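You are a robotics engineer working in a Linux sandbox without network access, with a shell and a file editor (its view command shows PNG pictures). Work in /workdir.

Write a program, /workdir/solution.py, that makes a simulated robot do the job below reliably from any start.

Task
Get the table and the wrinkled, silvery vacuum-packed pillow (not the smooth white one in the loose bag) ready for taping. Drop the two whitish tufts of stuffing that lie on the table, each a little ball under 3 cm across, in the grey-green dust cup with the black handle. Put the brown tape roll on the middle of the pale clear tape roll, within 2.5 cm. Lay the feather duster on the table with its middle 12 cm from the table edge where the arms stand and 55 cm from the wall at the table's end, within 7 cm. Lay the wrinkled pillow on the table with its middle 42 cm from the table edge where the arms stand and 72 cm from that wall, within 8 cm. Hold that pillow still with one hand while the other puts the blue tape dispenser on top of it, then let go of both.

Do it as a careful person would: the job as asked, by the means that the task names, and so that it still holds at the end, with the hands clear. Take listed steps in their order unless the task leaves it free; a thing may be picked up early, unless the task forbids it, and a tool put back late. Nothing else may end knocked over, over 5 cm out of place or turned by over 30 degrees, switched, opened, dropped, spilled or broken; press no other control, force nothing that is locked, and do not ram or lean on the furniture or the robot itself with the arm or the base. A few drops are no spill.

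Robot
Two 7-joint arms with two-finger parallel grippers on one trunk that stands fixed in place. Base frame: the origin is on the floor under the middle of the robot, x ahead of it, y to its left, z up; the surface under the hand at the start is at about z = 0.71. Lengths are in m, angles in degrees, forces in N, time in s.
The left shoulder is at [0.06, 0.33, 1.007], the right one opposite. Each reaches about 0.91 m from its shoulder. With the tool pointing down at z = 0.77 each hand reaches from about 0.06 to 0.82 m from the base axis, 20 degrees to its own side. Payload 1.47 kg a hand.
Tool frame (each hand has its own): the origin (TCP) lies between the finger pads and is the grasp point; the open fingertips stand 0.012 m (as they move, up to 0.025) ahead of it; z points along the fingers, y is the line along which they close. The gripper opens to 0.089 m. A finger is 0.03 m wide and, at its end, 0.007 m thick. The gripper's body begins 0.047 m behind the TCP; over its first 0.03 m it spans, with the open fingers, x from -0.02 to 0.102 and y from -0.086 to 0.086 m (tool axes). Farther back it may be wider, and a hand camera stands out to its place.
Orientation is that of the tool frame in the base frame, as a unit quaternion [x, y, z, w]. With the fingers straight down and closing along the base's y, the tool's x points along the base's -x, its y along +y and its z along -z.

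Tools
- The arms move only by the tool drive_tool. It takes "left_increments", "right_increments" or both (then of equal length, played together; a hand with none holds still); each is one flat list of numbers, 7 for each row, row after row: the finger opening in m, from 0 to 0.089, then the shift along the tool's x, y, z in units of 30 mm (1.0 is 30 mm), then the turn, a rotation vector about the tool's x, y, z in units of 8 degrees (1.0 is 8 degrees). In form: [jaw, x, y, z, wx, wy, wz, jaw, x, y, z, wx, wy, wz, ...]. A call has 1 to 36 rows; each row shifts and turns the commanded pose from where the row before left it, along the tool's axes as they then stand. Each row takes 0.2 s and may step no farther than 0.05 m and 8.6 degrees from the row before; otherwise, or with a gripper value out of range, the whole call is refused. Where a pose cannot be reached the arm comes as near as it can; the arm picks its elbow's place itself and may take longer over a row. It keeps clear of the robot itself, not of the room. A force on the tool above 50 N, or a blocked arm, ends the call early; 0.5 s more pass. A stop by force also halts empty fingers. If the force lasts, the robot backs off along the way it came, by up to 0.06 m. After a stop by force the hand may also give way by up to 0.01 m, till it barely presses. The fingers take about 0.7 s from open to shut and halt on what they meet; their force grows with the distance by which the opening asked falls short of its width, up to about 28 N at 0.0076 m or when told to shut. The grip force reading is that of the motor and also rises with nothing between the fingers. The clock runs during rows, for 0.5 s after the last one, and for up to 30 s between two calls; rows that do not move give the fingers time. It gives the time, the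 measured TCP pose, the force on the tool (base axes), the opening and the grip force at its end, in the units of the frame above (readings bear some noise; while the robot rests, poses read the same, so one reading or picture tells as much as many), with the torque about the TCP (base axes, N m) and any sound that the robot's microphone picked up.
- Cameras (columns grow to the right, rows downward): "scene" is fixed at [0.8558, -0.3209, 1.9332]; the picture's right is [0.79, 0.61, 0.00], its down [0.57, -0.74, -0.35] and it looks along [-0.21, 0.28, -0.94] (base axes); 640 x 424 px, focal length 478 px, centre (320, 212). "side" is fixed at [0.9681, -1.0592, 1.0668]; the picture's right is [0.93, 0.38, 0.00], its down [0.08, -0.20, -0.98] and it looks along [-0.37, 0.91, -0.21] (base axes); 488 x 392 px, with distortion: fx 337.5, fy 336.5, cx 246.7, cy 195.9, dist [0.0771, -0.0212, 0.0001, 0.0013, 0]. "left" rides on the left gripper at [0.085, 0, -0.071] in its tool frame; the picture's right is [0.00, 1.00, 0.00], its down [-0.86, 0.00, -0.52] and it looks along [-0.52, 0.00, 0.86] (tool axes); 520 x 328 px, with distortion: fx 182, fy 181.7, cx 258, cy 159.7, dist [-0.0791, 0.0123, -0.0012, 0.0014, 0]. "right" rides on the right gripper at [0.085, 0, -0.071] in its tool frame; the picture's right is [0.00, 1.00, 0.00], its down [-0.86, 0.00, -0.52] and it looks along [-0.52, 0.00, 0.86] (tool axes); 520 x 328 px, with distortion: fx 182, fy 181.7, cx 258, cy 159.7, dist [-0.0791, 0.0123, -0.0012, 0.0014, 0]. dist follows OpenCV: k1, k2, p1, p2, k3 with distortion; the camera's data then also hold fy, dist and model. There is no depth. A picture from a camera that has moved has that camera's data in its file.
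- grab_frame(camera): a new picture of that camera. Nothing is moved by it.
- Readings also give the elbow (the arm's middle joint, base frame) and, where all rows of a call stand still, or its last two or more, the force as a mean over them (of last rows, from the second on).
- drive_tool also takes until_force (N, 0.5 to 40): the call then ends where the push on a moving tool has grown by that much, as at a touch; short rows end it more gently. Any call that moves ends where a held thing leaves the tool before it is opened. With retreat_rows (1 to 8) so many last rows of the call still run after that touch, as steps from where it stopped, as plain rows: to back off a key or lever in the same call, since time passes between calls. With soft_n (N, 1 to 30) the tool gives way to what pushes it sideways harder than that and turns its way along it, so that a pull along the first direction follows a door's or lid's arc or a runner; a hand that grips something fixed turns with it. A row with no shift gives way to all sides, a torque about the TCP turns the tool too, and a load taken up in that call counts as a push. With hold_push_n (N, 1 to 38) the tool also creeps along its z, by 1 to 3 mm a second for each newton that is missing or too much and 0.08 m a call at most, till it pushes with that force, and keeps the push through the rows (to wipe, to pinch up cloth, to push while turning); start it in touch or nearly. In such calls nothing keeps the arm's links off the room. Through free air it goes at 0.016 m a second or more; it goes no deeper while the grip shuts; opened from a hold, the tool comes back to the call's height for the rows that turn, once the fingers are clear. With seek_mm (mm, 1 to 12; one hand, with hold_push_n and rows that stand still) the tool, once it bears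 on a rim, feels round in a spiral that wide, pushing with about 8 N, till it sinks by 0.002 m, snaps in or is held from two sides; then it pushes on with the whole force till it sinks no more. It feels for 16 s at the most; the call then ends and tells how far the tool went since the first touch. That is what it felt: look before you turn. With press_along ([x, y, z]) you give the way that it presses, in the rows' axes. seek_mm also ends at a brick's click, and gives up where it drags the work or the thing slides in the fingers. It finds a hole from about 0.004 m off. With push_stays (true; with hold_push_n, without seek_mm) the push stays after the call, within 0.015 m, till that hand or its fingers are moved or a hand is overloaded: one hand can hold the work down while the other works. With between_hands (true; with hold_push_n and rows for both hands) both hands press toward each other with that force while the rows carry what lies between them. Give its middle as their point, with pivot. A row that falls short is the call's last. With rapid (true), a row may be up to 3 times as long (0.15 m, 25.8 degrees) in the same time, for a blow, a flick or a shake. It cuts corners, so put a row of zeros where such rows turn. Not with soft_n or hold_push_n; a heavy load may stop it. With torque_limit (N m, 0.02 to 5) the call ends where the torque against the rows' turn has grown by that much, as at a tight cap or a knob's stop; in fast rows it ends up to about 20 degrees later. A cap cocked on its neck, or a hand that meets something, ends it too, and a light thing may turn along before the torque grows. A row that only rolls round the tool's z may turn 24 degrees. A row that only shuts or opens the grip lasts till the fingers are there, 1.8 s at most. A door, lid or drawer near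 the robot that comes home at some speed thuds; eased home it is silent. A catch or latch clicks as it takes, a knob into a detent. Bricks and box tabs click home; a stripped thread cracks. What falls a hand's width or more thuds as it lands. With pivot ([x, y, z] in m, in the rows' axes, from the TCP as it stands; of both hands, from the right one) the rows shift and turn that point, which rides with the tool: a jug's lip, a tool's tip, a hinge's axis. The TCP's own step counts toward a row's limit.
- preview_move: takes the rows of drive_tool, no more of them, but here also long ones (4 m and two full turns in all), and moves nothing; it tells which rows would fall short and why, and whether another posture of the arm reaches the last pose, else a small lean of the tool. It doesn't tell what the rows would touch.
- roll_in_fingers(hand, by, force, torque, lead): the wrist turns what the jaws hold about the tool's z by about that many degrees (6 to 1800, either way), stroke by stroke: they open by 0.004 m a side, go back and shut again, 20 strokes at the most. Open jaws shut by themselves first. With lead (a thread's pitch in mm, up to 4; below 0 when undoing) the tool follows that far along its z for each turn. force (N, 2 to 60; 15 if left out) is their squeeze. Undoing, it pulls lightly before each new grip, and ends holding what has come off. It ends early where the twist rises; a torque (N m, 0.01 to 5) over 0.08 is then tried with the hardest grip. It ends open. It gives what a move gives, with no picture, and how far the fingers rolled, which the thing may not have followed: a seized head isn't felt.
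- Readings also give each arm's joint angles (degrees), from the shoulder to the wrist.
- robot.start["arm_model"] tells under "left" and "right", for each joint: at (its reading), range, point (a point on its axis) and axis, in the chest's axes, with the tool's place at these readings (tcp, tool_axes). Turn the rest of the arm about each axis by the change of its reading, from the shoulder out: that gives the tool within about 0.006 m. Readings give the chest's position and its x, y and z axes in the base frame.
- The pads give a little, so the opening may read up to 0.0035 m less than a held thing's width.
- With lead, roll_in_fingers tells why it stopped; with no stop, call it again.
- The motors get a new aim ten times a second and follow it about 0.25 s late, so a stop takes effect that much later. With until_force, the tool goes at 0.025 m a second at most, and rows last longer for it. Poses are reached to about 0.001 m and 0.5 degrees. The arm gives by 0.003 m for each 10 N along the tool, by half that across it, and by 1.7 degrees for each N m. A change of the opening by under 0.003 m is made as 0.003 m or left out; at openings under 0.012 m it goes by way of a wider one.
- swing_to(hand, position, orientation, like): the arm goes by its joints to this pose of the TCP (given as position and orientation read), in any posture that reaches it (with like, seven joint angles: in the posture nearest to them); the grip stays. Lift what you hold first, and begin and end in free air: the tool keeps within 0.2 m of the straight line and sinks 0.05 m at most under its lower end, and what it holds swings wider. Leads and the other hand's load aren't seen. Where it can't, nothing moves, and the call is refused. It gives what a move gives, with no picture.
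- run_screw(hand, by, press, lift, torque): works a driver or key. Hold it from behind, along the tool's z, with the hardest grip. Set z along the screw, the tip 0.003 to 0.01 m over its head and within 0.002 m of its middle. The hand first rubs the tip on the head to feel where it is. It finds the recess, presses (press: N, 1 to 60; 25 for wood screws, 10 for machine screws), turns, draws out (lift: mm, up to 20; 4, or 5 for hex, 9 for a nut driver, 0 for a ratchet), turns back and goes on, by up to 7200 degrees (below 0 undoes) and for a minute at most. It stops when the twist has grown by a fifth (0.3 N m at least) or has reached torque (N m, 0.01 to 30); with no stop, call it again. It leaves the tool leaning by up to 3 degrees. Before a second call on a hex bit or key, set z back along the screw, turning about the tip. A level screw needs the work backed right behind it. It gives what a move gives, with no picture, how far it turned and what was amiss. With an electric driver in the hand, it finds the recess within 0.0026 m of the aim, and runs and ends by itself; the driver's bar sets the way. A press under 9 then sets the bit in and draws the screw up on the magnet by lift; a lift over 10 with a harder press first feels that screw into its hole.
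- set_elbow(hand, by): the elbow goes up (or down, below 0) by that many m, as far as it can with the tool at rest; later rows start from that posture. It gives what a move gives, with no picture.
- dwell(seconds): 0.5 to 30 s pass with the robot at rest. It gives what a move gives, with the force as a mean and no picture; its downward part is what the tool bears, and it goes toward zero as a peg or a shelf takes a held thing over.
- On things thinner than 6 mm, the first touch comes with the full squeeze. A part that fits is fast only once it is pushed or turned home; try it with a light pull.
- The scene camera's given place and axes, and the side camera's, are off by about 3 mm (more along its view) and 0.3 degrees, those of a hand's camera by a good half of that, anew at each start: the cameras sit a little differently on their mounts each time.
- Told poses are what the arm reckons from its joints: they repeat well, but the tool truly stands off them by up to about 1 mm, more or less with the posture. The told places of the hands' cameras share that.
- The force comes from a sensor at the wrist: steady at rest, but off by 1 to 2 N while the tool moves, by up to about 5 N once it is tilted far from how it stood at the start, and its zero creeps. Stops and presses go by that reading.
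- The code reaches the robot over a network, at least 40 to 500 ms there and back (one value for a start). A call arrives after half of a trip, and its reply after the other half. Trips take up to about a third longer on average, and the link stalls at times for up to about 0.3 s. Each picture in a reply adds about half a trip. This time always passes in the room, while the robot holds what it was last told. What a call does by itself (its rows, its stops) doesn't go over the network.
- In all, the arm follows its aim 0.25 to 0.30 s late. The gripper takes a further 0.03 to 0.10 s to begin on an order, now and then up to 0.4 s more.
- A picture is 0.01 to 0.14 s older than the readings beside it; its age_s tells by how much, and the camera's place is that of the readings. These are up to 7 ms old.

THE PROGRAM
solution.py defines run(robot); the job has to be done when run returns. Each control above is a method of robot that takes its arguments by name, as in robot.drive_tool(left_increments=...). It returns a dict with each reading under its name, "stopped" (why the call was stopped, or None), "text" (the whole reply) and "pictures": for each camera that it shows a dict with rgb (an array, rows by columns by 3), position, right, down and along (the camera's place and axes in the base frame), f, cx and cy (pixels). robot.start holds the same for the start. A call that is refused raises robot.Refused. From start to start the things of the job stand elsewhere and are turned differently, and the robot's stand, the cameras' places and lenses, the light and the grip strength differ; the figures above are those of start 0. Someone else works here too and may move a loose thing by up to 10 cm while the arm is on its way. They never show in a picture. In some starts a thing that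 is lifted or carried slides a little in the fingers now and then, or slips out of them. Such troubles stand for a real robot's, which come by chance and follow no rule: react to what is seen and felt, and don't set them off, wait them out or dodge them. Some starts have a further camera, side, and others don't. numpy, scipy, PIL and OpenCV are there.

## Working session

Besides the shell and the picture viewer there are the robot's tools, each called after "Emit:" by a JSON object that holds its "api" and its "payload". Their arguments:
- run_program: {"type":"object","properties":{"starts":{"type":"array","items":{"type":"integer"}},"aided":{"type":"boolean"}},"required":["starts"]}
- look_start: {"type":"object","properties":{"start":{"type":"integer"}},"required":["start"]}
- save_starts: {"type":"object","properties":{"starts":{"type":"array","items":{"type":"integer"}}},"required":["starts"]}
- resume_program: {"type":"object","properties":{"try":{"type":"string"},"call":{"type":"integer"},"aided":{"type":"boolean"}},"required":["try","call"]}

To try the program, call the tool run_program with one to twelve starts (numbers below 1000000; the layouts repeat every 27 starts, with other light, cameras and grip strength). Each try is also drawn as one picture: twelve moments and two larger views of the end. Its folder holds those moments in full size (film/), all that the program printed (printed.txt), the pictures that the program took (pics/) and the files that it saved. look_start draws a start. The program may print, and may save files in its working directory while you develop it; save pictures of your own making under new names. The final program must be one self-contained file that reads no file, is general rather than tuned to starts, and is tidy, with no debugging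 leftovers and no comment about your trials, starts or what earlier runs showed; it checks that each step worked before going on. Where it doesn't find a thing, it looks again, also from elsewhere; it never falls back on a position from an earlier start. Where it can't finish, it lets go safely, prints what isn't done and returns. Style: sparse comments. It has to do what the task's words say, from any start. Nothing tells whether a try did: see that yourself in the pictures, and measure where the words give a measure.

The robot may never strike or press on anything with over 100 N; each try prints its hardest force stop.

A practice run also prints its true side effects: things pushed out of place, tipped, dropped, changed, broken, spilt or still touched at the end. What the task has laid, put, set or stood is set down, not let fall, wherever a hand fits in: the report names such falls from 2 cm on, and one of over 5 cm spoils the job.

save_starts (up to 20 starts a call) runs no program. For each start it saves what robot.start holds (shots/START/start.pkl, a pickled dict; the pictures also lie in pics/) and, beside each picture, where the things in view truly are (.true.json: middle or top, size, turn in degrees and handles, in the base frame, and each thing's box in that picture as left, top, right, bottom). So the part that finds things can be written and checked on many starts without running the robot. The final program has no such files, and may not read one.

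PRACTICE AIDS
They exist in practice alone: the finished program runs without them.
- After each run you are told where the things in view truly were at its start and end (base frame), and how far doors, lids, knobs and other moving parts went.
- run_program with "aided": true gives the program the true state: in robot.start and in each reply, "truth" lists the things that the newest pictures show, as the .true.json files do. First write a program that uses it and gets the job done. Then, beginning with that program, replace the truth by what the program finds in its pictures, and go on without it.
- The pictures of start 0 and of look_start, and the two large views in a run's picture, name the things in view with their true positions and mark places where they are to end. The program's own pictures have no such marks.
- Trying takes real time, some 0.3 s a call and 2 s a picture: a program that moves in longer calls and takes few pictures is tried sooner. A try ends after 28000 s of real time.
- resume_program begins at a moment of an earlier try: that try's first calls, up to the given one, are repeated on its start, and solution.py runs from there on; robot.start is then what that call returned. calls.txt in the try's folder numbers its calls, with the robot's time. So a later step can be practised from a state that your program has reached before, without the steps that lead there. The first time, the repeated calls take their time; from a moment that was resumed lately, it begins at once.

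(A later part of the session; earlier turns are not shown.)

Emit:
{"api": "run_program", "payload": {"starts": [102,97,99,103,106,112,113,114,115,116,117,118], "aided": false}}

```text
start 102: the program ran to its end; ended at 585 s after 352 calls; force stops 0; side effects: none; picture: runs/048_start102/film.png
truly, at the start (base frame, m): stuffing tuft middle [0.465, -0.03, 0.715], turned -122.0 degrees; dust cup middle [0.379, -0.33, 0.771], turned -40.0 degrees; stuffing tuft middle [0.483, -0.094, 0.715], turned 131.0 degrees; packing tape roll middle [0.602, 0.433, 0.734], turned 34.0 degrees; packing tape roll middle [0.283, 0.486, 0.734], turned 94.0 degrees; feather duster middle [0.93, 0.436, 0.727], turned -170.0 degrees; packing table back strip top [0.315, -0.2, 0.71], turned 90.0 degrees; vacuum-packed pillow middle [0.82, -0.009, 0.74]; packing table middle [0.64, -0.157, 0.355], turned 90.0 degrees; tape dispenser middle [0.346, 0.319, 0.74], turned 9.0 degrees; packing tape roll middle [0.353, 0.287, 0.74], turned to 0.0 degrees (shut 0.0, open 360.0); tape brake middle [0.315, 0.277, 0.74], turned to -0.0 degrees (shut 0.0, open 2.0); shipping label middle [0.5, 0.19, 0.71], turned -98.0 degrees
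truly, at the end (base frame, m): stuffing tuft middle [0.375, -0.408, 0.719], turned 139.0 degrees; dust cup middle [0.379, -0.33, 0.771], turned -40.0 degrees; stuffing tuft middle [0.397, -0.396, 0.719], turned -18.0 degrees; packing tape roll middle [0.284, 0.487, 0.782], turned 47.0 degrees; packing tape roll middle [0.283, 0.486, 0.734], turned 94.0 degrees; feather duster middle [0.303, 0.114, 0.727], turned -71.0 degrees; packing table back strip top [0.315, -0.2, 0.71], turned 90.0 degrees; vacuum-packed pillow middle [0.602, -0.071, 0.74]; packing table middle [0.64, -0.157, 0.355], turned 90.0 degrees; tape dispenser middle [0.587, -0.029, 0.803], turned 53.0 degrees; shipping label middle [0.5, 0.19, 0.71], turned -98.0 degrees; tape brake middle [0.594, -0.081, 0.802], turned to -0.0 degrees (shut 0.0, open 2.0)
truly, parts that move: packing tape roll turns from 0 (shut) to 360 (open) degrees: 0 at the start, 0 to 0 on the way, 0 at the end; tape brake turns from 0 (shut) to 2 (open) degrees: -0 at the start, -0 to -0 on the way, -0 at the end; packing tape roll turns from 0 (shut) to 360 (open) degrees: 0.3 at the start, 0.3 to 0.3 on the way, 0.3 at the end; packing tape roll turns from 0 (shut) to 360 (open) degrees: 0.3 at the start, 0.3 to 0.3 on the way, 0.3 at the end; packing tape roll turns from 0 (shut) to 360 (open) degrees: 0.3 at the start, 0.3 to 0.3 on the way, 0.3 at the end; packing tape roll turns from 0 (shut) to 360 (open) degrees: 0.3 at the start, 0.3 to 0.3 on the way, 0.3 at the end; packing tape roll turns from 0 (shut) to 360 (open) degrees: 0.3 at the start, 0.3 to 0.3 on the way, 0.3 at the end; packing tape roll turns from 0 (shut) to 360 (open) degrees: 0.3 at the start, 0.2 to 0.3 on the way, 0.2 at the end

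start 97: the program ran to its end; ended at 463 s after 258 calls; force stops 0; side effects: none; picture: runs/048_start97/film.png
truly, at the start (base frame, m): stuffing tuft middle [0.408, -0.137, 0.715], turned 51.0 degrees; dust cup middle [0.307, -0.355, 0.771], turned 4.0 degrees; stuffing tuft middle [0.311, -0.198, 0.715], turned 5.0 degrees; packing tape roll middle [0.496, 0.631, 0.734], turned 34.0 degrees; packing tape roll middle [0.291, 0.474, 0.734], turned 34.0 degrees; feather duster middle [0.93, 0.486, 0.727], turned -170.0 degrees; packing table back strip top [0.315, -0.15, 0.71], turned 90.0 degrees; vacuum-packed pillow middle [0.82, 0.041, 0.74]; packing table middle [0.64, -0.107, 0.355], turned 90.0 degrees; tape dispenser middle [0.613, 0.411, 0.74], turned -154.0 degrees; packing tape roll middle [0.597, 0.439, 0.74], turned to 0.0 degrees (shut 0.0, open 360.0); tape brake middle [0.63, 0.46, 0.74], turned to -0.0 degrees (shut 0.0, open 2.0); shipping label middle [0.5, 0.24, 0.71], turned -98.0 degrees
truly, at the end (base frame, m): stuffing tuft middle [0.36, -0.413, 0.719], turned 39.0 degrees; dust cup middle [0.307, -0.355, 0.771], turned 4.0 degrees; stuffing tuft middle [0.364, -0.394, 0.719], turned -113.0 degrees; packing tape roll middle [0.29, 0.474, 0.782], turned 66.0 degrees; packing tape roll middle [0.291, 0.474, 0.734], turned 34.0 degrees; feather duster middle [0.303, 0.138, 0.727], turned 80.0 degrees; packing table back strip top [0.315, -0.15, 0.71], turned 90.0 degrees; vacuum-packed pillow middle [0.597, -0.028, 0.74]; packing table middle [0.64, -0.107, 0.355], turned 90.0 degrees; tape dispenser middle [0.598, 0.0, 0.803], turned -169.0 degrees; shipping label middle [0.5, 0.24, 0.71], turned -98.0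 degrees; packing tape roll middle [0.589, 0.031, 0.803], turned to 0.1 degrees (shut 0.0, open 360.0); tape brake middle [0.627, 0.043, 0.803], turned to -0.0 degrees (shut 0.0, open 2.0)
truly, parts that move: packing tape roll turns from 0 (shut) to 360 (open) degrees: 0 at the start, 0 to 0 on the way, 0 at the end; tape brake turns from 0 (shut) to 2 (open) degrees: -0 at the start, -0 to -0 on the way, -0 at the end; packing tape roll turns from 0 (shut) to 360 (open) degrees: 0.1 at the start, 0.1 to 0.1 on the way, 0.1 at the end; packing tape roll turns from 0 (shut) to 360 (open) degrees: 0.1 at the start, 0.1 to 0.1 on the way, 0.1 at the end; packing tape roll turns from 0 (shut) to 360 (open) degrees: 0.1 at the start, 0.1 to 0.1 on the way, 0.1 at the end; packing tape roll turns from 0 (shut) to 360 (open) degrees: 0.2 at the start, 0.2 to 0.2 on the way, 0.2 at the end; packing tape roll turns from 0 (shut) to 360 (open) degrees: 0.2 at the start, 0.2 to 0.2 on the way, 0.2 at the end; packing tape roll turns from 0 (shut) to 360 (open) degrees: 0.2 at the start, 0.2 to 0.2 on the way, 0.2 at the end

start 99: the program ran to its end; ended at 462 s after 291 calls; force stops 0; side effects: none; picture: runs/048_start99/film.png
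truly, at the start (base frame, m): stuffing tuft middle [0.424, -0.284, 0.715], turned 94.0 degrees; dust cup middle [0.414, -0.492, 0.771], turned 45.0 degrees; stuffing tuft middle [0.497, -0.139, 0.715], turned 176.0 degrees; packing tape roll middle [0.466, 0.49, 0.734], turned 162.0 degrees; packing tape roll middle [0.296, 0.428, 0.734], turned 101.0 degrees; feather duster middle [0.93, 0.386, 0.727], turned -170.0 degrees; packing table back strip top [0.315, -0.25, 0.71], turned 90.0 degrees; vacuum-packed pillow middle [0.82, -0.059, 0.74]; packing table middle [0.64, -0.207, 0.355], turned 90.0 degrees; tape dispenser middle [0.311, 0.131, 0.74], turned 97.0 degrees; packing tape roll middle [0.343, 0.137, 0.74], turned to 0.0 degrees (shut 0.0, open 360.0); tape brake middle [0.352, 0.099, 0.74], turned to -0.0 degrees (shut 0.0, open 2.0); shipping label middle [0.5, 0.14, 0.71], turned -98.0 degrees
truly, at the end (base frame, m): stuffing tuft middle [0.484, -0.477, 0.719], turned 69.0 degrees; dust cup middle [0.414, -0.492, 0.771], turned 45.0 degrees; stuffing tuft middle [0.461, -0.501, 0.719], turned -118.0 degrees; packing tape roll middle [0.294, 0.429, 0.782], turned 177.0 degrees; packing tape roll middle [0.296, 0.428, 0.734], turned 101.0 degrees; feather duster middle [0.302, 0.052, 0.727], turned 83.0 degrees; packing table back strip top [0.315, -0.25, 0.71], turned 90.0 degrees; vacuum-packed pillow middle [0.597, -0.114, 0.74]; packing table middle [0.64, -0.207, 0.355], turned 90.0 degrees; tape dispenser middle [0.6, -0.085, 0.803], turned 101.0 degrees; shipping label middle [0.5, 0.14, 0.71], turned -98.0 degrees
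truly, parts that move: packing tape roll turns from 0 (shut) to 360 (open) degrees: 0 at the start, 0 to 0 on the way, 0 at the end; tape brake turns from 0 (shut) to 2 (open) degrees: -0 at the start, -0 to -0 on the way, -0 at the end; packing tape roll turns from 0 (shut) to 360 (open) degrees: -0.3 at the start, -0.3 to -0.3 on the way, -0.3 at the end; packing tape roll turns from 0 (shut) to 360 (open) degrees: -0.3 at the start, -0.3 to -0.3 on the way, -0.3 at the end; packing tape roll turns from 0 (shut) to 360 (open) degrees: -0.6 at the start, -0.6 to -0.6 on the way, -0.6 at the end; packing tape roll turns from 0 (shut) to 360 (open) degrees: -0.6 at the start, -0.6 to -0.6 on the way, -0.6 at the end; packing tape roll turns from 0 (shut) to 360 (open) degrees: -0.6 at the start, -0.6 to -0.6 on the way, -0.6 at the end; packing tape roll turns from 0 (shut) to 360 (open) degrees: -0.6 at the start, -0.6 to -0.6 on the way, -0.6 at the end

start 103: the program ran to its end; ended at 472 s after 291 calls; force stops 0; side effects: none; picture: runs/048_start103/film.png
truly, at the start (base frame, m): stuffing tuft middle [0.421, -0.166, 0.715], turned 157.0 degrees; dust cup middle [0.39, -0.406, 0.771], turned -174.0 degrees; stuffing tuft middle [0.345, -0.148, 0.715], turned -162.0 degrees; packing tape roll middle [0.454, 0.49, 0.734], turned 91.0 degrees; packing tape roll middle [0.303, 0.549, 0.734], turned 47.0 degrees; feather duster middle [0.93, 0.486, 0.727], turned -170.0 degrees; packing table back strip top [0.315, -0.15, 0.71], turned 90.0 degrees; vacuum-packed pillow middle [0.82, 0.041, 0.74]; packing table middle [0.64, -0.107, 0.355], turned 90.0 degrees; tape dispenser middle [0.299, 0.32, 0.74], turned 131.0 degrees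; tape brake middle [0.351, 0.317, 0.74], turned to -0.0 degrees (shut 0.0, open 2.0); packing tape roll middle [0.322, 0.343, 0.74], turned to 0.0 degrees (shut 0.0, open 360.0); shipping label middle [0.5, 0.24, 0.71], turned -98.0 degrees
truly, at the end (base frame, m): stuffing tuft middle [0.43, -0.352, 0.719], turned 140.0 degrees; dust cup middle [0.39, -0.406, 0.771], turned -174.0 degrees; stuffing tuft middle [0.398, -0.373, 0.721], turned -99.0 degrees; packing tape roll middle [0.302, 0.549, 0.782], turned 90.0 degrees; packing tape roll middle [0.303, 0.549, 0.734], turned 47.0 degrees; feather duster middle [0.33, 0.163, 0.727], turned -117.0 degrees; packing table back strip top [0.315, -0.15, 0.71], turned 90.0 degrees; vacuum-packed pillow middle [0.596, -0.023, 0.74]; packing table middle [0.64, -0.107, 0.355], turned 90.0 degrees; tape dispenser middle [0.592, 0.002, 0.803], turned 131.0 degrees; shipping label middle [0.5, 0.24, 0.71], turned -98.0 degrees; packing tape roll middle [0.615, 0.025, 0.802], turned to -0.2 degrees (shut 0.0, open 360.0)
truly, parts that move: tape brake turns from 0 (shut) to 2 (open) degrees: -0 at the start, -0 to -0 on the way, -0 at the end; packing tape roll turns from 0 (shut) to 360 (open) degrees: 0 at the start, 0 to 0 on the way, 0 at the end; packing tape roll turns from 0 (shut) to 360 (open) degrees: 0.2 at the start, 0.2 to 0.2 on the way, 0.2 at the end; packing tape roll turns from 0 (shut) to 360 (open) degrees: 0.2 at the start, 0.2 to 0.2 on the way, 0.2 at the end; packing tape roll turns from 0 (shut) to 360 (open) degrees: -0.4 at the start, -0.4 to -0.2 on the way, -0.2 at the end; packing tape roll turns from 0 (shut) to 360 (open) degrees: -0.2 at the start, -0.2 to -0.2 on the way, -0.2 at the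 end; packing tape roll turns from 0 (shut) to 360 (open) degrees: -0.2 at the start, -0.2 to -0.2 on the way, -0.2 at the end; packing tape roll turns from 0 (shut) to 360 (open) degrees: -0.2 at the start, -0.2 to -0.1 on the way, -0.1 at the end

start 106: the program ran to its end; ended at 601 s after 300 calls; force stops 0; side effects: none; picture: runs/048_start106/film.png
truly, at the start (base frame, m): stuffing tuft middle [0.298, -0.156, 0.715], turned 180.0 degrees; dust cup middle [0.377, -0.324, 0.771], turned 62.0 degrees; stuffing tuft middle [0.617, -0.315, 0.715], turned -118.0 degrees; packing tape roll middle [0.62, 0.417, 0.734], turned 11.0 degrees; packing tape roll middle [0.299, 0.559, 0.734], turned 159.0 degrees; feather duster middle [0.93, 0.486, 0.727], turned -170.0 degrees; packing table back strip top [0.315, -0.15, 0.71], turned 90.0 degrees; vacuum-packed pillow middle [0.82, 0.041, 0.74]; packing table middle [0.64, -0.107, 0.355], turned 90.0 degrees; tape dispenser middle [0.328, 0.379, 0.74], turned -105.0 degrees; packing tape roll middle [0.296, 0.385, 0.74], turned to 0.0 degrees (shut 0.0, open 360.0); tape brake middle [0.302, 0.424, 0.74], turned to -0.0 degrees (shut 0.0, open 2.0); shipping label middle [0.5, 0.24, 0.71], turned -98.0 degrees
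truly, at the end (base frame, m): stuffing tuft middle [0.441, -0.301, 0.719], turned -154.0 degrees; dust cup middle [0.377, -0.324, 0.771], turned 62.0 degrees; stuffing tuft middle [0.419, -0.316, 0.718], turned -157.0 degrees; packing tape roll middle [0.298, 0.557, 0.782], turned -31.0 degrees; packing tape roll middle [0.299, 0.559, 0.734], turned 159.0 degrees; feather duster middle [0.332, 0.162, 0.727], turned -119.0 degrees; packing table back strip top [0.315, -0.15, 0.71], turned 90.0 degrees; vacuum-packed pillow middle [0.595, -0.021, 0.74]; packing table middle [0.64, -0.107, 0.355], turned 90.0 degrees; tape dispenser middle [0.592, 0.013, 0.803], turned 166.0 degrees; shipping label middle [0.5, 0.24, 0.71], turned -98.0 degrees; packing tape roll middle [0.598, 0.044, 0.803], turned to 0.8 degrees (shut 0.0, open 360.0); tape brake middle [0.637, 0.039, 0.802], turned to -0.0 degrees (shut 0.0, open 2.0)
truly, parts that move: packing tape roll turns from 0 (shut) to 360 (open) degrees: 0 at the start, 0 to 0 on the way, 0 at the end; tape brake turns from 0 (shut) to 2 (open) degrees: -0 at the start, -0 to -0 on the way, -0 at the end; packing tape roll turns from 0 (shut) to 360 (open) degrees: 0.5 at the start, 0.5 to 0.5 on the way, 0.5 at the end; packing tape roll turns from 0 (shut) to 360 (open) degrees: 0.5 at the start, 0.5 to 0.5 on the way, 0.5 at the end; packing tape roll turns from 0 (shut) to 360 (open) degrees: 0.8 at the start, 0.8 to 0.8 on the way, 0.8 at the end; packing tape roll turns from 0 (shut) to 360 (open) degrees: 0.8 at the start, 0.8 to 0.8 on the way, 0.8 at the end; packing tape roll turns from 0 (shut) to 360 (open) degrees: 0.8 at the start, 0.8 to 0.8 on the way, 0.8 at the end; packing tape roll turns from 0 (shut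) to 360 (open) degrees: 0.8 at the start, 0.8 to 0.8 on the way, 0.8 at the end

start 112: the program ran to its end; ended at 458 s after 281 calls; force stops 0; side effects: none; picture: runs/048_start112/film.png
truly, at the start (base frame, m): stuffing tuft middle [0.279, -0.262, 0.715], turned -18.0 degrees; dust cup middle [0.38, -0.439, 0.771], turned 111.0 degrees; stuffing tuft middle [0.585, -0.429, 0.715], turned -25.0 degrees; packing tape roll middle [0.499, 0.323, 0.734], turned 180.0 degrees; packing tape roll middle [0.29, 0.376, 0.734], turned 147.0 degrees; feather duster middle [0.93, 0.386, 0.727], turned -170.0 degrees; packing table back strip top [0.315, -0.25, 0.71], turned 90.0 degrees; vacuum-packed pillow middle [0.82, -0.059, 0.74]; packing table middle [0.64, -0.207, 0.355], turned 90.0 degrees; tape dispenser middle [0.653, 0.363, 0.74], turned -6.0 degrees; shipping label middle [0.5, 0.14, 0.71], turned -98.0 degrees; tape brake middle [0.612, 0.331, 0.74], turned to -0.0 degrees (shut 0.0, open 2.0); packing tape roll middle [0.651, 0.331, 0.74], turned to 0.0 degrees (shut 0.0, open 360.0)
truly, at the end (base frame, m): stuffing tuft middle [0.433, -0.468, 0.719], turned -111.0 degrees; dust cup middle [0.38, -0.439, 0.771], turned 111.0 degrees; stuffing tuft middle [0.451, -0.463, 0.719], turned -36.0 degrees; packing tape roll middle [0.286, 0.374, 0.782], turned -123.0 degrees; packing tape roll middle [0.29, 0.376, 0.734], turned 147.0 degrees; feather duster middle [0.303, 0.038, 0.727], turned 80.0 degrees; packing table back strip top [0.315, -0.25, 0.71], turned 90.0 degrees; vacuum-packed pillow middle [0.602, -0.122, 0.74]; packing table middle [0.64, -0.207, 0.355], turned 90.0 degrees; tape dispenser middle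 [0.607, -0.095, 0.803], turned -166.0 degrees; shipping label middle [0.5, 0.14, 0.71], turned -98.0 degrees
truly, parts that move: tape brake turns from 0 (shut) to 2 (open) degrees: -0 at the start, -0 to -0 on the way, -0 at the end; packing tape roll turns from 0 (shut) to 360 (open) degrees: 0 at the start, 0 to 0 on the way, 0 at the end; packing tape roll turns from 0 (shut) to 360 (open) degrees: 4.1 at the start, 4.1 to 4.1 on the way, 4.1 at the end; packing tape roll turns from 0 (shut) to 360 (open) degrees: 4.1 at the start, 4.1 to 4.1 on the way, 4.1 at the end; packing tape roll turns from 0 (shut) to 360 (open) degrees: 4.2 at the start, 4.2 to 4.2 on the way, 4.2 at the end; packing tape roll turns from 0 (shut) to 360 (open) degrees: 4.1 at the start, 4.1 to 4.1 on the way, 4.1 at the end; packing tape roll turns from 0 (shut) to 360 (open) degrees: 4.2 at the start, 4.2 to 4.2 on the way, 4.2 at the end; packing tape roll turns from 0 (shut) to 360 (open) degrees: 4.2 at the start, 4.2 to 4.2 on the way, 4.2 at the end

start 113: the program ran to its end; ended at 583 s after 294 calls; force stops 0; side effects: none; picture: runs/048_start113/film.png
truly, at the start (base frame, m): stuffing tuft middle [0.345, -0.026, 0.715], turned 54.0 degrees; dust cup middle [0.434, -0.403, 0.771], turned -13.0 degrees; stuffing tuft middle [0.639, -0.332, 0.715], turned 62.0 degrees; packing tape roll middle [0.461, 0.531, 0.734], turned -139.0 degrees; packing tape roll middle [0.309, 0.375, 0.734], turned -85.0 degrees; feather duster middle [0.93, 0.386, 0.727], turned -170.0 degrees; packing table back strip top [0.315, -0.25, 0.71], turned 90.0 degrees; vacuum-packed pillow middle [0.82, -0.059, 0.74]; packing table middle [0.64, -0.207, 0.355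], turned 90.0 degrees; tape dispenser middle [0.619, 0.163, 0.74], turned -46.0 degrees; shipping label middle [0.5, 0.14, 0.71], turned -98.0 degrees
truly, at the end (base frame, m): stuffing tuft middle [0.41, -0.462, 0.719], turned -11.0 degrees; dust cup middle [0.434, -0.403, 0.771], turned -13.0 degrees; stuffing tuft middle [0.468, -0.453, 0.719], turned 100.0 degrees; packing tape roll middle [0.304, 0.377, 0.782], turned -140.0 degrees; packing tape roll middle [0.309, 0.375, 0.734], turned -85.0 degrees; feather duster middle [0.302, 0.045, 0.727], turned 81.0 degrees; packing table back strip top [0.315, -0.25, 0.71], turned 90.0 degrees; vacuum-packed pillow middle [0.622, -0.104, 0.74]; packing table middle [0.64, -0.207, 0.355], turned 90.0 degrees; tape dispenser middle [0.626, -0.08, 0.802], turned -150.0 degrees; shipping label middle [0.5, 0.14, 0.71], turned -98.0 degrees
truly, parts that move: tape brake turns from 0 (shut) to 2 (open) degrees: -0 at the start, -0 to -0 on the way, -0 at the end; packing tape roll turns from 0 (shut) to 360 (open) degrees: 0 at the start, 0 to 0 on the way, 0 at the end; packing tape roll turns from 0 (shut) to 360 (open) degrees: -0.4 at the start, -0.4 to -0.4 on the way, -0.4 at the end; packing tape roll turns from 0 (shut) to 360 (open) degrees: -0.4 at the start, -0.4 to -0.4 on the way, -0.4 at the end; packing tape roll turns from 0 (shut) to 360 (open) degrees: -0.2 at the start, -0.2 to -0.2 on the way, -0.2 at the end; packing tape roll turns from 0 (shut) to 360 (open) degrees: -0.2 at the start, -0.2 to -0.2 on the way, -0.2 at the end; packing tape roll turns from 0 (shut) to 360 (open) degrees: -0.2 at the start, -0.2 to -0.2 on the way, -0.2 at the end; packing tape roll turns from 0 (shut) to 360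 (open) degrees: -0.2 at the start, -0.2 to -0.2 on the way, -0.2 at the end

start 114: the program ran to its end; ended at 514 s after 293 calls; force stops 0; side effects: none; picture: runs/048_start114/film.png
truly, at the start (base frame, m): stuffing tuft middle [0.398, -0.19, 0.715], turned 12.0 degrees; dust cup middle [0.387, -0.386, 0.771], turned -37.0 degrees; stuffing tuft middle [0.591, -0.496, 0.715], turned 31.0 degrees; packing tape roll middle [0.543, 0.536, 0.734], turned 154.0 degrees; packing tape roll middle [0.332, 0.554, 0.734], turned 34.0 degrees; feather duster middle [0.93, 0.486, 0.727], turned -170.0 degrees; packing table back strip top [0.315, -0.15, 0.71], turned 90.0 degrees; vacuum-packed pillow middle [0.82, 0.041, 0.74]; packing table middle [0.64, -0.107, 0.355], turned 90.0 degrees; tape dispenser middle [0.393, 0.305, 0.74], turned 20.0 degrees; tape brake middle [0.371, 0.258, 0.74], turned to -0.0 degrees (shut 0.0, open 2.0); packing tape roll middle [0.406, 0.275, 0.74], turned to 0.0 degrees (shut 0.0, open 360.0); shipping label middle [0.5, 0.24, 0.71], turned -98.0 degrees
truly, at the end (base frame, m): stuffing tuft middle [0.382, -0.455, 0.719], turned -43.0 degrees; dust cup middle [0.387, -0.386, 0.771], turned -37.0 degrees; stuffing tuft middle [0.4, -0.444, 0.719], turned 5.0 degrees; packing tape roll middle [0.336, 0.554, 0.782], turned 151.0 degrees; packing tape roll middle [0.332, 0.554, 0.734], turned 34.0 degrees; feather duster middle [0.304, 0.146, 0.727], turned 80.0 degrees; packing table back strip top [0.315, -0.15, 0.71], turned 90.0 degrees; vacuum-packed pillow middle [0.592, -0.016, 0.74]; packing table middle [0.64, -0.107, 0.355], turned 90.0 degrees; tape dispenser middle [0.594, 0.003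, 0.802], turned 59.0 degrees; shipping label middle [0.5, 0.24, 0.71], turned -98.0 degrees
truly, parts that move: tape brake turns from 0 (shut) to 2 (open) degrees: -0 at the start, -0 to -0 on the way, -0 at the end; packing tape roll turns from 0 (shut) to 360 (open) degrees: 0 at the start, 0 to 0 on the way, 0 at the end; packing tape roll turns from 0 (shut) to 360 (open) degrees: -2 at the start, -2 to -2 on the way, -2 at the end; packing tape roll turns from 0 (shut) to 360 (open) degrees: -2 at the start, -2 to -2 on the way, -2 at the end; packing tape roll turns from 0 (shut) to 360 (open) degrees: -2.1 at the start, -2.1 to -2.1 on the way, -2.1 at the end; packing tape roll turns from 0 (shut) to 360 (open) degrees: -2.1 at the start, -2.1 to -2.1 on the way, -2.1 at the end; packing tape roll turns from 0 (shut) to 360 (open) degrees: -2.2 at the start, -2.2 to -2.2 on the way, -2.2 at the end; packing tape roll turns from 0 (shut) to 360 (open) degrees: -2.2 at the start, -2.3 to -2.2 on the way, -2.3 at the end

start 115: the program ran to its end; ended at 454 s after 287 calls; force stops 0; side effects: none; picture: runs/048_start115/film.png
truly, at the start (base frame, m): stuffing tuft middle [0.318, -0.094, 0.715], turned 73.0 degrees; dust cup middle [0.424, -0.443, 0.771], turned 0.0 degrees; stuffing tuft middle [0.594, -0.469, 0.715], turned 8.0 degrees; packing tape roll middle [0.517, 0.579, 0.734], turned 37.0 degrees; packing tape roll middle [0.312, 0.424, 0.734], turned 47.0 degrees; feather duster middle [0.93, 0.436, 0.727], turned -170.0 degrees; packing table back strip top [0.315, -0.2, 0.71], turned 90.0 degrees; vacuum-packed pillow middle [0.82, -0.009, 0.74]; packing table middle [0.64, -0.157, 0.355], turned 90.0 degrees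; tape dispenser middle [0.61, 0.337, 0.74], turned 106.0 degrees; shipping label middle [0.5, 0.19, 0.71], turned -98.0 degrees
truly, at the end (base frame, m): stuffing tuft middle [0.464, -0.466, 0.719], turned -45.0 degrees; dust cup middle [0.424, -0.443, 0.771], turned 0.0 degrees; stuffing tuft middle [0.467, -0.504, 0.718], turned -12.0 degrees; packing tape roll middle [0.308, 0.426, 0.782], turned 33.0 degrees; packing tape roll middle [0.312, 0.424, 0.734], turned 47.0 degrees; feather duster middle [0.301, 0.09, 0.727], turned 80.0 degrees; packing table back strip top [0.315, -0.2, 0.71], turned 90.0 degrees; vacuum-packed pillow middle [0.598, -0.068, 0.74]; packing table middle [0.64, -0.157, 0.355], turned 90.0 degrees; tape dispenser middle [0.604, -0.046, 0.802], turned 120.0 degrees; shipping label middle [0.5, 0.19, 0.71], turned -98.0 degrees
truly, parts that move: packing tape roll turns from 0 (shut) to 360 (open) degrees: 0 at the start, 0 to 0 on the way, 0 at the end; tape brake turns from 0 (shut) to 2 (open) degrees: -0 at the start, -0 to -0 on the way, -0 at the end; packing tape roll turns from 0 (shut) to 360 (open) degrees: -3 at the start, -3 to -3 on the way, -3 at the end; packing tape roll turns from 0 (shut) to 360 (open) degrees: -3 at the start, -3 to -3 on the way, -3 at the end; packing tape roll turns from 0 (shut) to 360 (open) degrees: -3.3 at the start, -3.3 to -3.3 on the way, -3.3 at the end; packing tape roll turns from 0 (shut) to 360 (open) degrees: -3.3 at the start, -3.3 to -3.3 on the way, -3.3 at the end; packing tape roll turns from 0 (shut) to 360 (open) degrees: -9.5 at the start, -9.5 to -9.5 on the way, -9.5 at the end; packing tape roll turns from 0 (shut) to 360 (open) degrees: -9.7 at the start, -9.7 to -9.7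 on the way, -9.7 at the end

start 116: the program ran to its end; ended at 516 s after 282 calls; force stops 0; side effects: none; picture: runs/048_start116/film.png
truly, at the start (base frame, m): stuffing tuft middle [0.553, -0.302, 0.715], turned 171.0 degrees; dust cup middle [0.381, -0.443, 0.771], turned -60.0 degrees; stuffing tuft middle [0.519, -0.258, 0.715], turned -145.0 degrees; packing tape roll middle [0.519, 0.531, 0.734], turned -133.0 degrees; packing tape roll middle [0.263, 0.422, 0.734], turned -1.0 degrees; feather duster middle [0.93, 0.386, 0.727], turned -170.0 degrees; packing table back strip top [0.315, -0.25, 0.71], turned 90.0 degrees; vacuum-packed pillow middle [0.82, -0.059, 0.74]; packing table middle [0.64, -0.207, 0.355], turned 90.0 degrees; tape dispenser middle [0.468, 0.368, 0.74], turned -49.0 degrees; packing tape roll middle [0.445, 0.345, 0.74], turned to 0.0 degrees (shut 0.0, open 360.0); tape brake middle [0.416, 0.372, 0.74], turned to -0.0 degrees (shut 0.0, open 2.0); shipping label middle [0.5, 0.14, 0.71], turned -98.0 degrees
truly, at the end (base frame, m): stuffing tuft middle [0.317, -0.464, 0.72], turned -12.0 degrees; dust cup middle [0.381, -0.443, 0.771], turned -60.0 degrees; stuffing tuft middle [0.305, -0.431, 0.72], turned -179.0 degrees; packing tape roll middle [0.263, 0.424, 0.782], turned -14.0 degrees; packing tape roll middle [0.263, 0.422, 0.734], turned -1.0 degrees; feather duster middle [0.304, 0.051, 0.727], turned 81.0 degrees; packing table back strip top [0.315, -0.25, 0.71], turned 90.0 degrees; vacuum-packed pillow middle [0.599, -0.116, 0.74]; packing table middle [0.64, -0.207, 0.355], turned 90.0 degrees; tape dispenser middle [0.598, -0.095, 0.802], turned -167.0 degrees; shipping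 label middle [0.5, 0.14, 0.71], turned -98.0 degrees
truly, parts that move: packing tape roll turns from 0 (shut) to 360 (open) degrees: 0 at the start, 0 to 0 on the way, 0 at the end; tape brake turns from 0 (shut) to 2 (open) degrees: -0 at the start, -0 to -0 on the way, -0 at the end; packing tape roll turns from 0 (shut) to 360 (open) degrees: -0.3 at the start, -0.3 to -0.3 on the way, -0.3 at the end; packing tape roll turns from 0 (shut) to 360 (open) degrees: -0.3 at the start, -0.3 to -0.3 on the way, -0.3 at the end; packing tape roll turns from 0 (shut) to 360 (open) degrees: -0.3 at the start, -0.3 to -0.3 on the way, -0.3 at the end; packing tape roll turns from 0 (shut) to 360 (open) degrees: 0 at the start, 0 to 0 on the way, -0 at the end; packing tape roll turns from 0 (shut) to 360 (open) degrees: -0 at the start, -0 to -0 on the way, -0 at the end; packing tape roll turns from 0 (shut) to 360 (open) degrees: -0 at the start, -0 to -0 on the way, -0 at the end

start 117: the program ran to its end; ended at 600 s after 287 calls; force stops 0; side effects: none; picture: runs/048_start117/film.png
truly, at the start (base frame, m): stuffing tuft middle [0.469, -0.136, 0.715], turned -6.0 degrees; dust cup middle [0.388, -0.463, 0.771], turned 66.0 degrees; stuffing tuft middle [0.569, -0.413, 0.715], turned 65.0 degrees; packing tape roll middle [0.509, 0.414, 0.734], turned -55.0 degrees; packing tape roll middle [0.284, 0.456, 0.734], turned -156.0 degrees; feather duster middle [0.93, 0.436, 0.727], turned -170.0 degrees; packing table back strip top [0.315, -0.2, 0.71], turned 90.0 degrees; vacuum-packed pillow middle [0.82, -0.009, 0.74]; packing table middle [0.64, -0.157, 0.355], turned 90.0 degrees; tape dispenser middle [0.623, 0.22, 0.74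], turned 155.0 degrees; shipping label middle [0.5, 0.19, 0.71], turned -98.0 degrees
truly, at the end (base frame, m): stuffing tuft middle [0.443, -0.452, 0.719], turned 3.0 degrees; dust cup middle [0.388, -0.463, 0.771], turned 66.0 degrees; stuffing tuft middle [0.465, -0.448, 0.718], turned 146.0 degrees; packing tape roll middle [0.283, 0.458, 0.782], turned -54.0 degrees; packing tape roll middle [0.284, 0.456, 0.734], turned -156.0 degrees; feather duster middle [0.3, 0.094, 0.727], turned 81.0 degrees; packing table back strip top [0.315, -0.2, 0.71], turned 90.0 degrees; vacuum-packed pillow middle [0.593, -0.066, 0.74]; packing table middle [0.64, -0.157, 0.355], turned 90.0 degrees; tape dispenser middle [0.587, -0.042, 0.802], turned 159.0 degrees; shipping label middle [0.5, 0.19, 0.71], turned -98.0 degrees; packing tape roll middle [0.597, -0.011, 0.803], turned to -1.1 degrees (shut 0.0, open 360.0)
truly, parts that move: packing tape roll turns from 0 (shut) to 360 (open) degrees: 0 at the start, 0 to 0 on the way, 0 at the end; tape brake turns from 0 (shut) to 2 (open) degrees: -0 at the start, -0 to -0 on the way, -0 at the end; packing tape roll turns from 0 (shut) to 360 (open) degrees: -0.7 at the start, -0.7 to -0.7 on the way, -0.7 at the end; packing tape roll turns from 0 (shut) to 360 (open) degrees: -0.7 at the start, -0.7 to -0.7 on the way, -0.7 at the end; packing tape roll turns from 0 (shut) to 360 (open) degrees: -0.9 at the start, -0.9 to -0.9 on the way, -0.9 at the end; packing tape roll turns from 0 (shut) to 360 (open) degrees: -0.9 at the start, -0.9 to -0.9 on the way, -0.9 at the end; packing tape roll turns from 0 (shut) to 360 (open) degrees: -0.9 at the start, -0.9 to -0.9 on the way, -0.9 at the end; packing tape roll turns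 from 0 (shut) to 360 (open) degrees: -0.9 at the start, -0.9 to -0.9 on the way, -0.9 at the end

start 118: the program ran to its end; ended at 529 s after 294 calls; force stops 0; side effects: none; picture: runs/048_start118/film.png
truly, at the start (base frame, m): stuffing tuft middle [0.319, -0.093, 0.715], turned -174.0 degrees; dust cup middle [0.351, -0.453, 0.771], turned 30.0 degrees; stuffing tuft middle [0.652, -0.362, 0.715], turned -14.0 degrees; packing tape roll middle [0.512, 0.288, 0.734], turned 72.0 degrees; packing tape roll middle [0.31, 0.46, 0.734], turned 75.0 degrees; feather duster middle [0.93, 0.386, 0.727], turned -170.0 degrees; packing table back strip top [0.315, -0.25, 0.71], turned 90.0 degrees; vacuum-packed pillow middle [0.82, -0.059, 0.74]; packing table middle [0.64, -0.207, 0.355], turned 90.0 degrees; tape dispenser middle [0.363, 0.18, 0.74], turned 92.0 degrees; packing tape roll middle [0.395, 0.183, 0.74], turned to 0.0 degrees (shut 0.0, open 360.0); tape brake middle [0.4, 0.144, 0.74], turned to -0.0 degrees (shut 0.0, open 2.0); shipping label middle [0.5, 0.14, 0.71], turned -98.0 degrees
truly, at the end (base frame, m): stuffing tuft middle [0.387, -0.479, 0.719], turned 41.0 degrees; dust cup middle [0.351, -0.453, 0.771], turned 30.0 degrees; stuffing tuft middle [0.419, -0.477, 0.719], turned -14.0 degrees; packing tape roll middle [0.31, 0.463, 0.782], turned 41.0 degrees; packing tape roll middle [0.31, 0.46, 0.734], turned 75.0 degrees; feather duster middle [0.303, 0.045, 0.727], turned 81.0 degrees; packing table back strip top [0.315, -0.25, 0.71], turned 90.0 degrees; vacuum-packed pillow middle [0.599, -0.115, 0.74]; packing table middle [0.64, -0.207, 0.355], turned 90.0 degrees; tape dispenser middle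 [0.607, -0.098, 0.802], turned 94.0 degrees; shipping label middle [0.5, 0.14, 0.71], turned -98.0 degrees; tape brake middle [0.646, -0.133, 0.8], turned to -0.0 degrees (shut 0.0, open 2.0)
truly, parts that move: packing tape roll turns from 0 (shut) to 360 (open) degrees: 0 at the start, 0 to 0 on the way, 0 at the end; tape brake turns from 0 (shut) to 2 (open) degrees: -0 at the start, -0 to -0 on the way, -0 at the end; packing tape roll turns from 0 (shut) to 360 (open) degrees: -0.1 at the start, -0.1 to -0.1 on the way, -0.1 at the end; packing tape roll turns from 0 (shut) to 360 (open) degrees: -0.1 at the start, -0.1 to -0.1 on the way, -0.1 at the end; packing tape roll turns from 0 (shut) to 360 (open) degrees: -0.3 at the start, -0.3 to -0.3 on the way, -0.3 at the end; packing tape roll turns from 0 (shut) to 360 (open) degrees: -0.3 at the start, -0.3 to -0.3 on the way, -0.3 at the end; packing tape roll turns from 0 (shut) to 360 (open) degrees: -0.3 at the start, -0.3 to -0.3 on the way, -0.3 at the end; packing tape roll turns from 0 (shut) to 360 (open) degrees: -0.3 at the start, -0.3 to -0.3 on the way, -0.3 at the end
```

```bash
cd /workdir && wc -c runs/048_*/printed.txt | tail -13; python3 - <<'EOF'
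import numpy as np
# start: table y, cup, tuft1, tuft2, brown, pale, duster, pillow, dispenser
D={102:(-.157,(.379,-.33),(.375,-.408),(.397,-.396),(.284,.487),(.283,.486),(.303,.114),(.602,-.071),(.587,-.029)),
97:(-.107,(.307,-.355),(.36,-.413),(.364,-.394),(.29,.474),(.291,.474),(.303,.138),(.597,-.028),(.598,0)),
99:(-.207,(.414,-.492),(.484,-.477),(.461,-.501),(.294,.429),(.296,.428),(.302,.052),(.597,-.114),(.6,-.085)),
103:(-.107,(.39,-.406),(.43,-.352),(.398,-.373),(.302,.549),(.303,.549),(.33,.163),(.596,-.023),(.592,.002)),
106:(-.107,(.377,-.324),(.441,-.301),(.419,-.316),(.298,.557),(.299,.559),(.332,.162),(.595,-.021),(.592,.013)),
112:(-.207,(.38,-.439),(.433,-.468),(.451,-.463),(.286,.374),(.29,.376),(.303,.038),(.602,-.122),(.607,-.095)),
113:(-.207,(.434,-.403),(.41,-.462),(.468,-.453),(.304,.377),(.309,.375),(.302,.045),(.622,-.104),(.626,-.08)),
114:(-.107,(.387,-.386),(.382,-.455),(.4,-.444),(.336,.554),(.332,.554),(.304,.146),(.592,-.016),(.594,.003)),
115:(-.157,(.424,-.443),(.464,-.466),(.467,-.504),(.308,.426),(.312,.424),(.301,.09),(.598,-.068),(.604,-.046)),
116:(-.207,(.381,-.443),(.317,-.464),(.305,-.431),(.263,.424),(.263,.422),(.304,.051),(.599,-.116),(.598,-.095)),
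117:(-.157,(.388,-.463),(.443,-.452),(.465,-.448),(.283,.458),(.284,.456),(.3,.094),(.593,-.066),(.587,-.042)),
118:(-.207,(.351,-.453),(.387,-.479),(.419,-.477),(.31,.463),(.31,.46),(.303,.045),(.599,-.115),(.607,-.098))}
d=lambda a,b:round(1000*np.hypot(*np.subtract(a,b)))
for k,(y,c,t1,t2,b,p,du,pi,di) in D.items():
    print(k,'tufts from cup middle',d(t1,c),d(t2,c),'roll',d(b,p),'duster',d(du,(.305,y+.257)),'pillow',d(pi,(.6,y+.087)),'dispenser from pillow middle',d(di,pi))
EOF
python3 -c "
from PIL import Image, ImageDraw
S=[102,97,99,103,106,112,113,114,115,116,117,118]
import glob
W=Image.new('RGB',(480*4,318*3))
for i,s in enumerate(S):
    f=sorted(glob.glob(f'runs/048_start{s}/film/*.png'))[-1]
    im=Image.open(f).convert('RGB').resize((480,318)); ImageDraw.Draw(im).text((5,5),str(s),fill=(255,255,0)); W.paste(im,(480*(i%4),318*(i//4)))
W.save('/tmp/ends.png')"
```

```text
0 runs/048_start102/printed.txt
0 runs/048_start103/printed.txt
0 runs/048_start106/printed.txt
0 runs/048_start112/printed.txt
0 runs/048_start113/printed.txt
0 runs/048_start114/printed.txt
0 runs/048_start115/printed.txt
0 runs/048_start116/printed.txt
0 runs/048_start117/printed.txt
0 runs/048_start118/printed.txt
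0 runs/048_start97/printed.txt
0 runs/048_start99/printed.txt
0 total
102 tufts from cup middle 78 68 roll 1 duster 14 pillow 2 dispenser from pillow middle 45
97 tufts from cup middle 79 69 roll 1 duster 12 pillow 9 dispenser from pillow middle 28
99 tufts from cup middle 72 48 roll 2 duster 4 pillow 7 dispenser from pillow middle 29
103 tufts from cup middle 67 34 roll 1 duster 28 pillow 5 dispenser from pillow middle 25
106 tufts from cup middle 68 43 roll 2 duster 30 pillow 5 dispenser from pillow middle 34
112 tufts from cup middle 60 75 roll 4 duster 12 pillow 3 dispenser from pillow middle 27
113 tufts from cup middle 64 60 roll 5 duster 6 pillow 27 dispenser from pillow middle 24
114 tufts from cup middle 69 59 roll 4 duster 4 pillow 9 dispenser from pillow middle 19
115 tufts from cup middle 46 75 roll 4 duster 11 pillow 3 dispenser from pillow middle 23
116 tufts from cup middle 67 77 roll 2 duster 1 pillow 4 dispenser from pillow middle 21
117 tufts from cup middle 56 78 roll 2 duster 8 pillow 8 dispenser from pillow middle 25
118 tufts from cup middle 44 72 roll 3 duster 5 pillow 5 dispenser from pillow middle 19
```

View /tmp/ends.png

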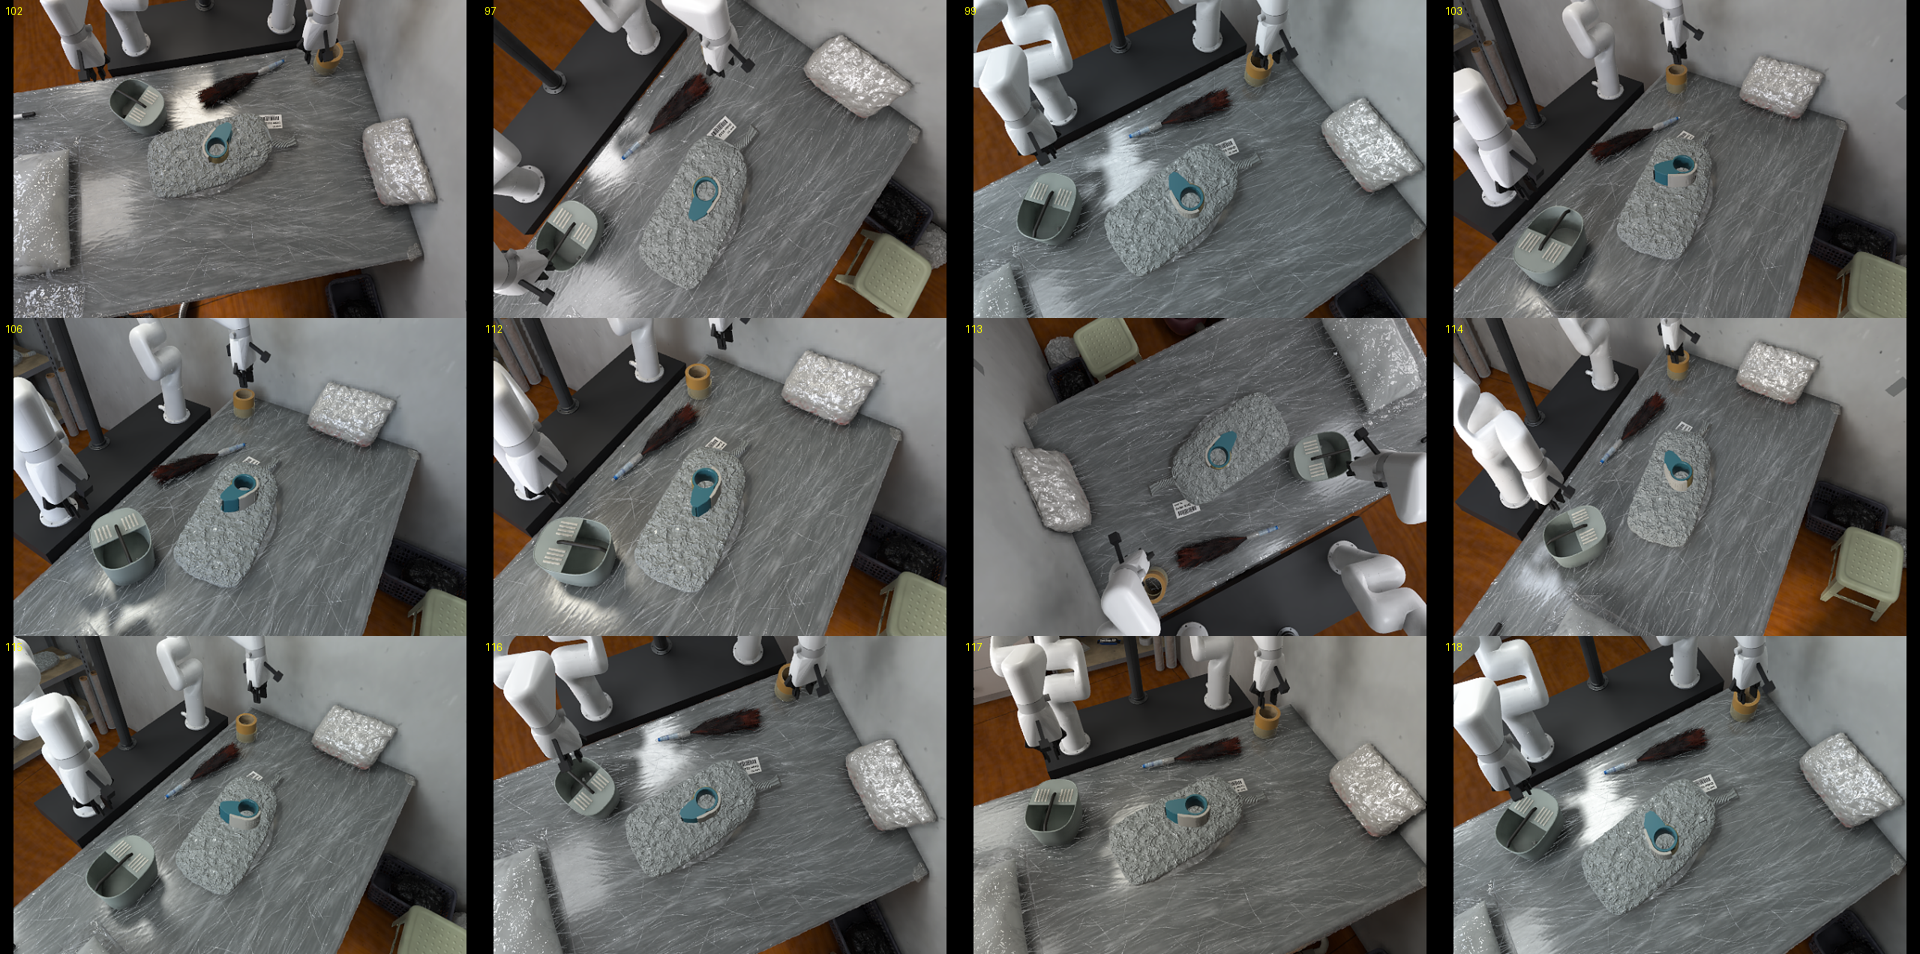

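```bash
cd /workdir && cmp solution.py runs/048_start118/solution.py && cmp solution.py keep/v7_clean.py && echo identical; grep -nE "open\(|truth|pickle|imwrite|imread|\.save|TODO|debug" solution.py; grep -nE "^(import|from) " solution.py; tail -22 solution.py
```

```text
identical
2:import contextlib
3:import copy
4:import functools
5:import itertools
7:import cv2
8:import numpy as np
9:from scipy import ndimage
10:from scipy.spatial.transform import Rotation
                 "the brown roll on the pale roll": (self.stack_rolls, self.rolls_stacked),
                 "the feather duster in its place": (self.lay_duster, lambda: self.lies_right(DUSTER)),
                 "the wrinkled pillow in its place": (self.lay_pillow, lambda: self.lies_right(PILLOW)),
                 "the tape dispenser on the pillow": (self.load_pillow, self.pillow_loaded)}
        for step, done in steps.values():
            self.attempt(step, done, 5)
        self.room.doubt(BROWN, DUSTER, PILLOW, DISPENSER)
        undone = [name for name, (step, done) in steps.items() if not self.attempt(step, done, 2)]
        self.recover(None)
        return undone


def run(robot):
    job = Job(robot)
    for _ in range(3):
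        try:
            job.survey()
            break
        except job.troubles as trouble:
            print(f"Trouble: {trouble}")
    for name in job.work() if job.room else ["the whole job"]:
        print(f"Not done: {name}")
```

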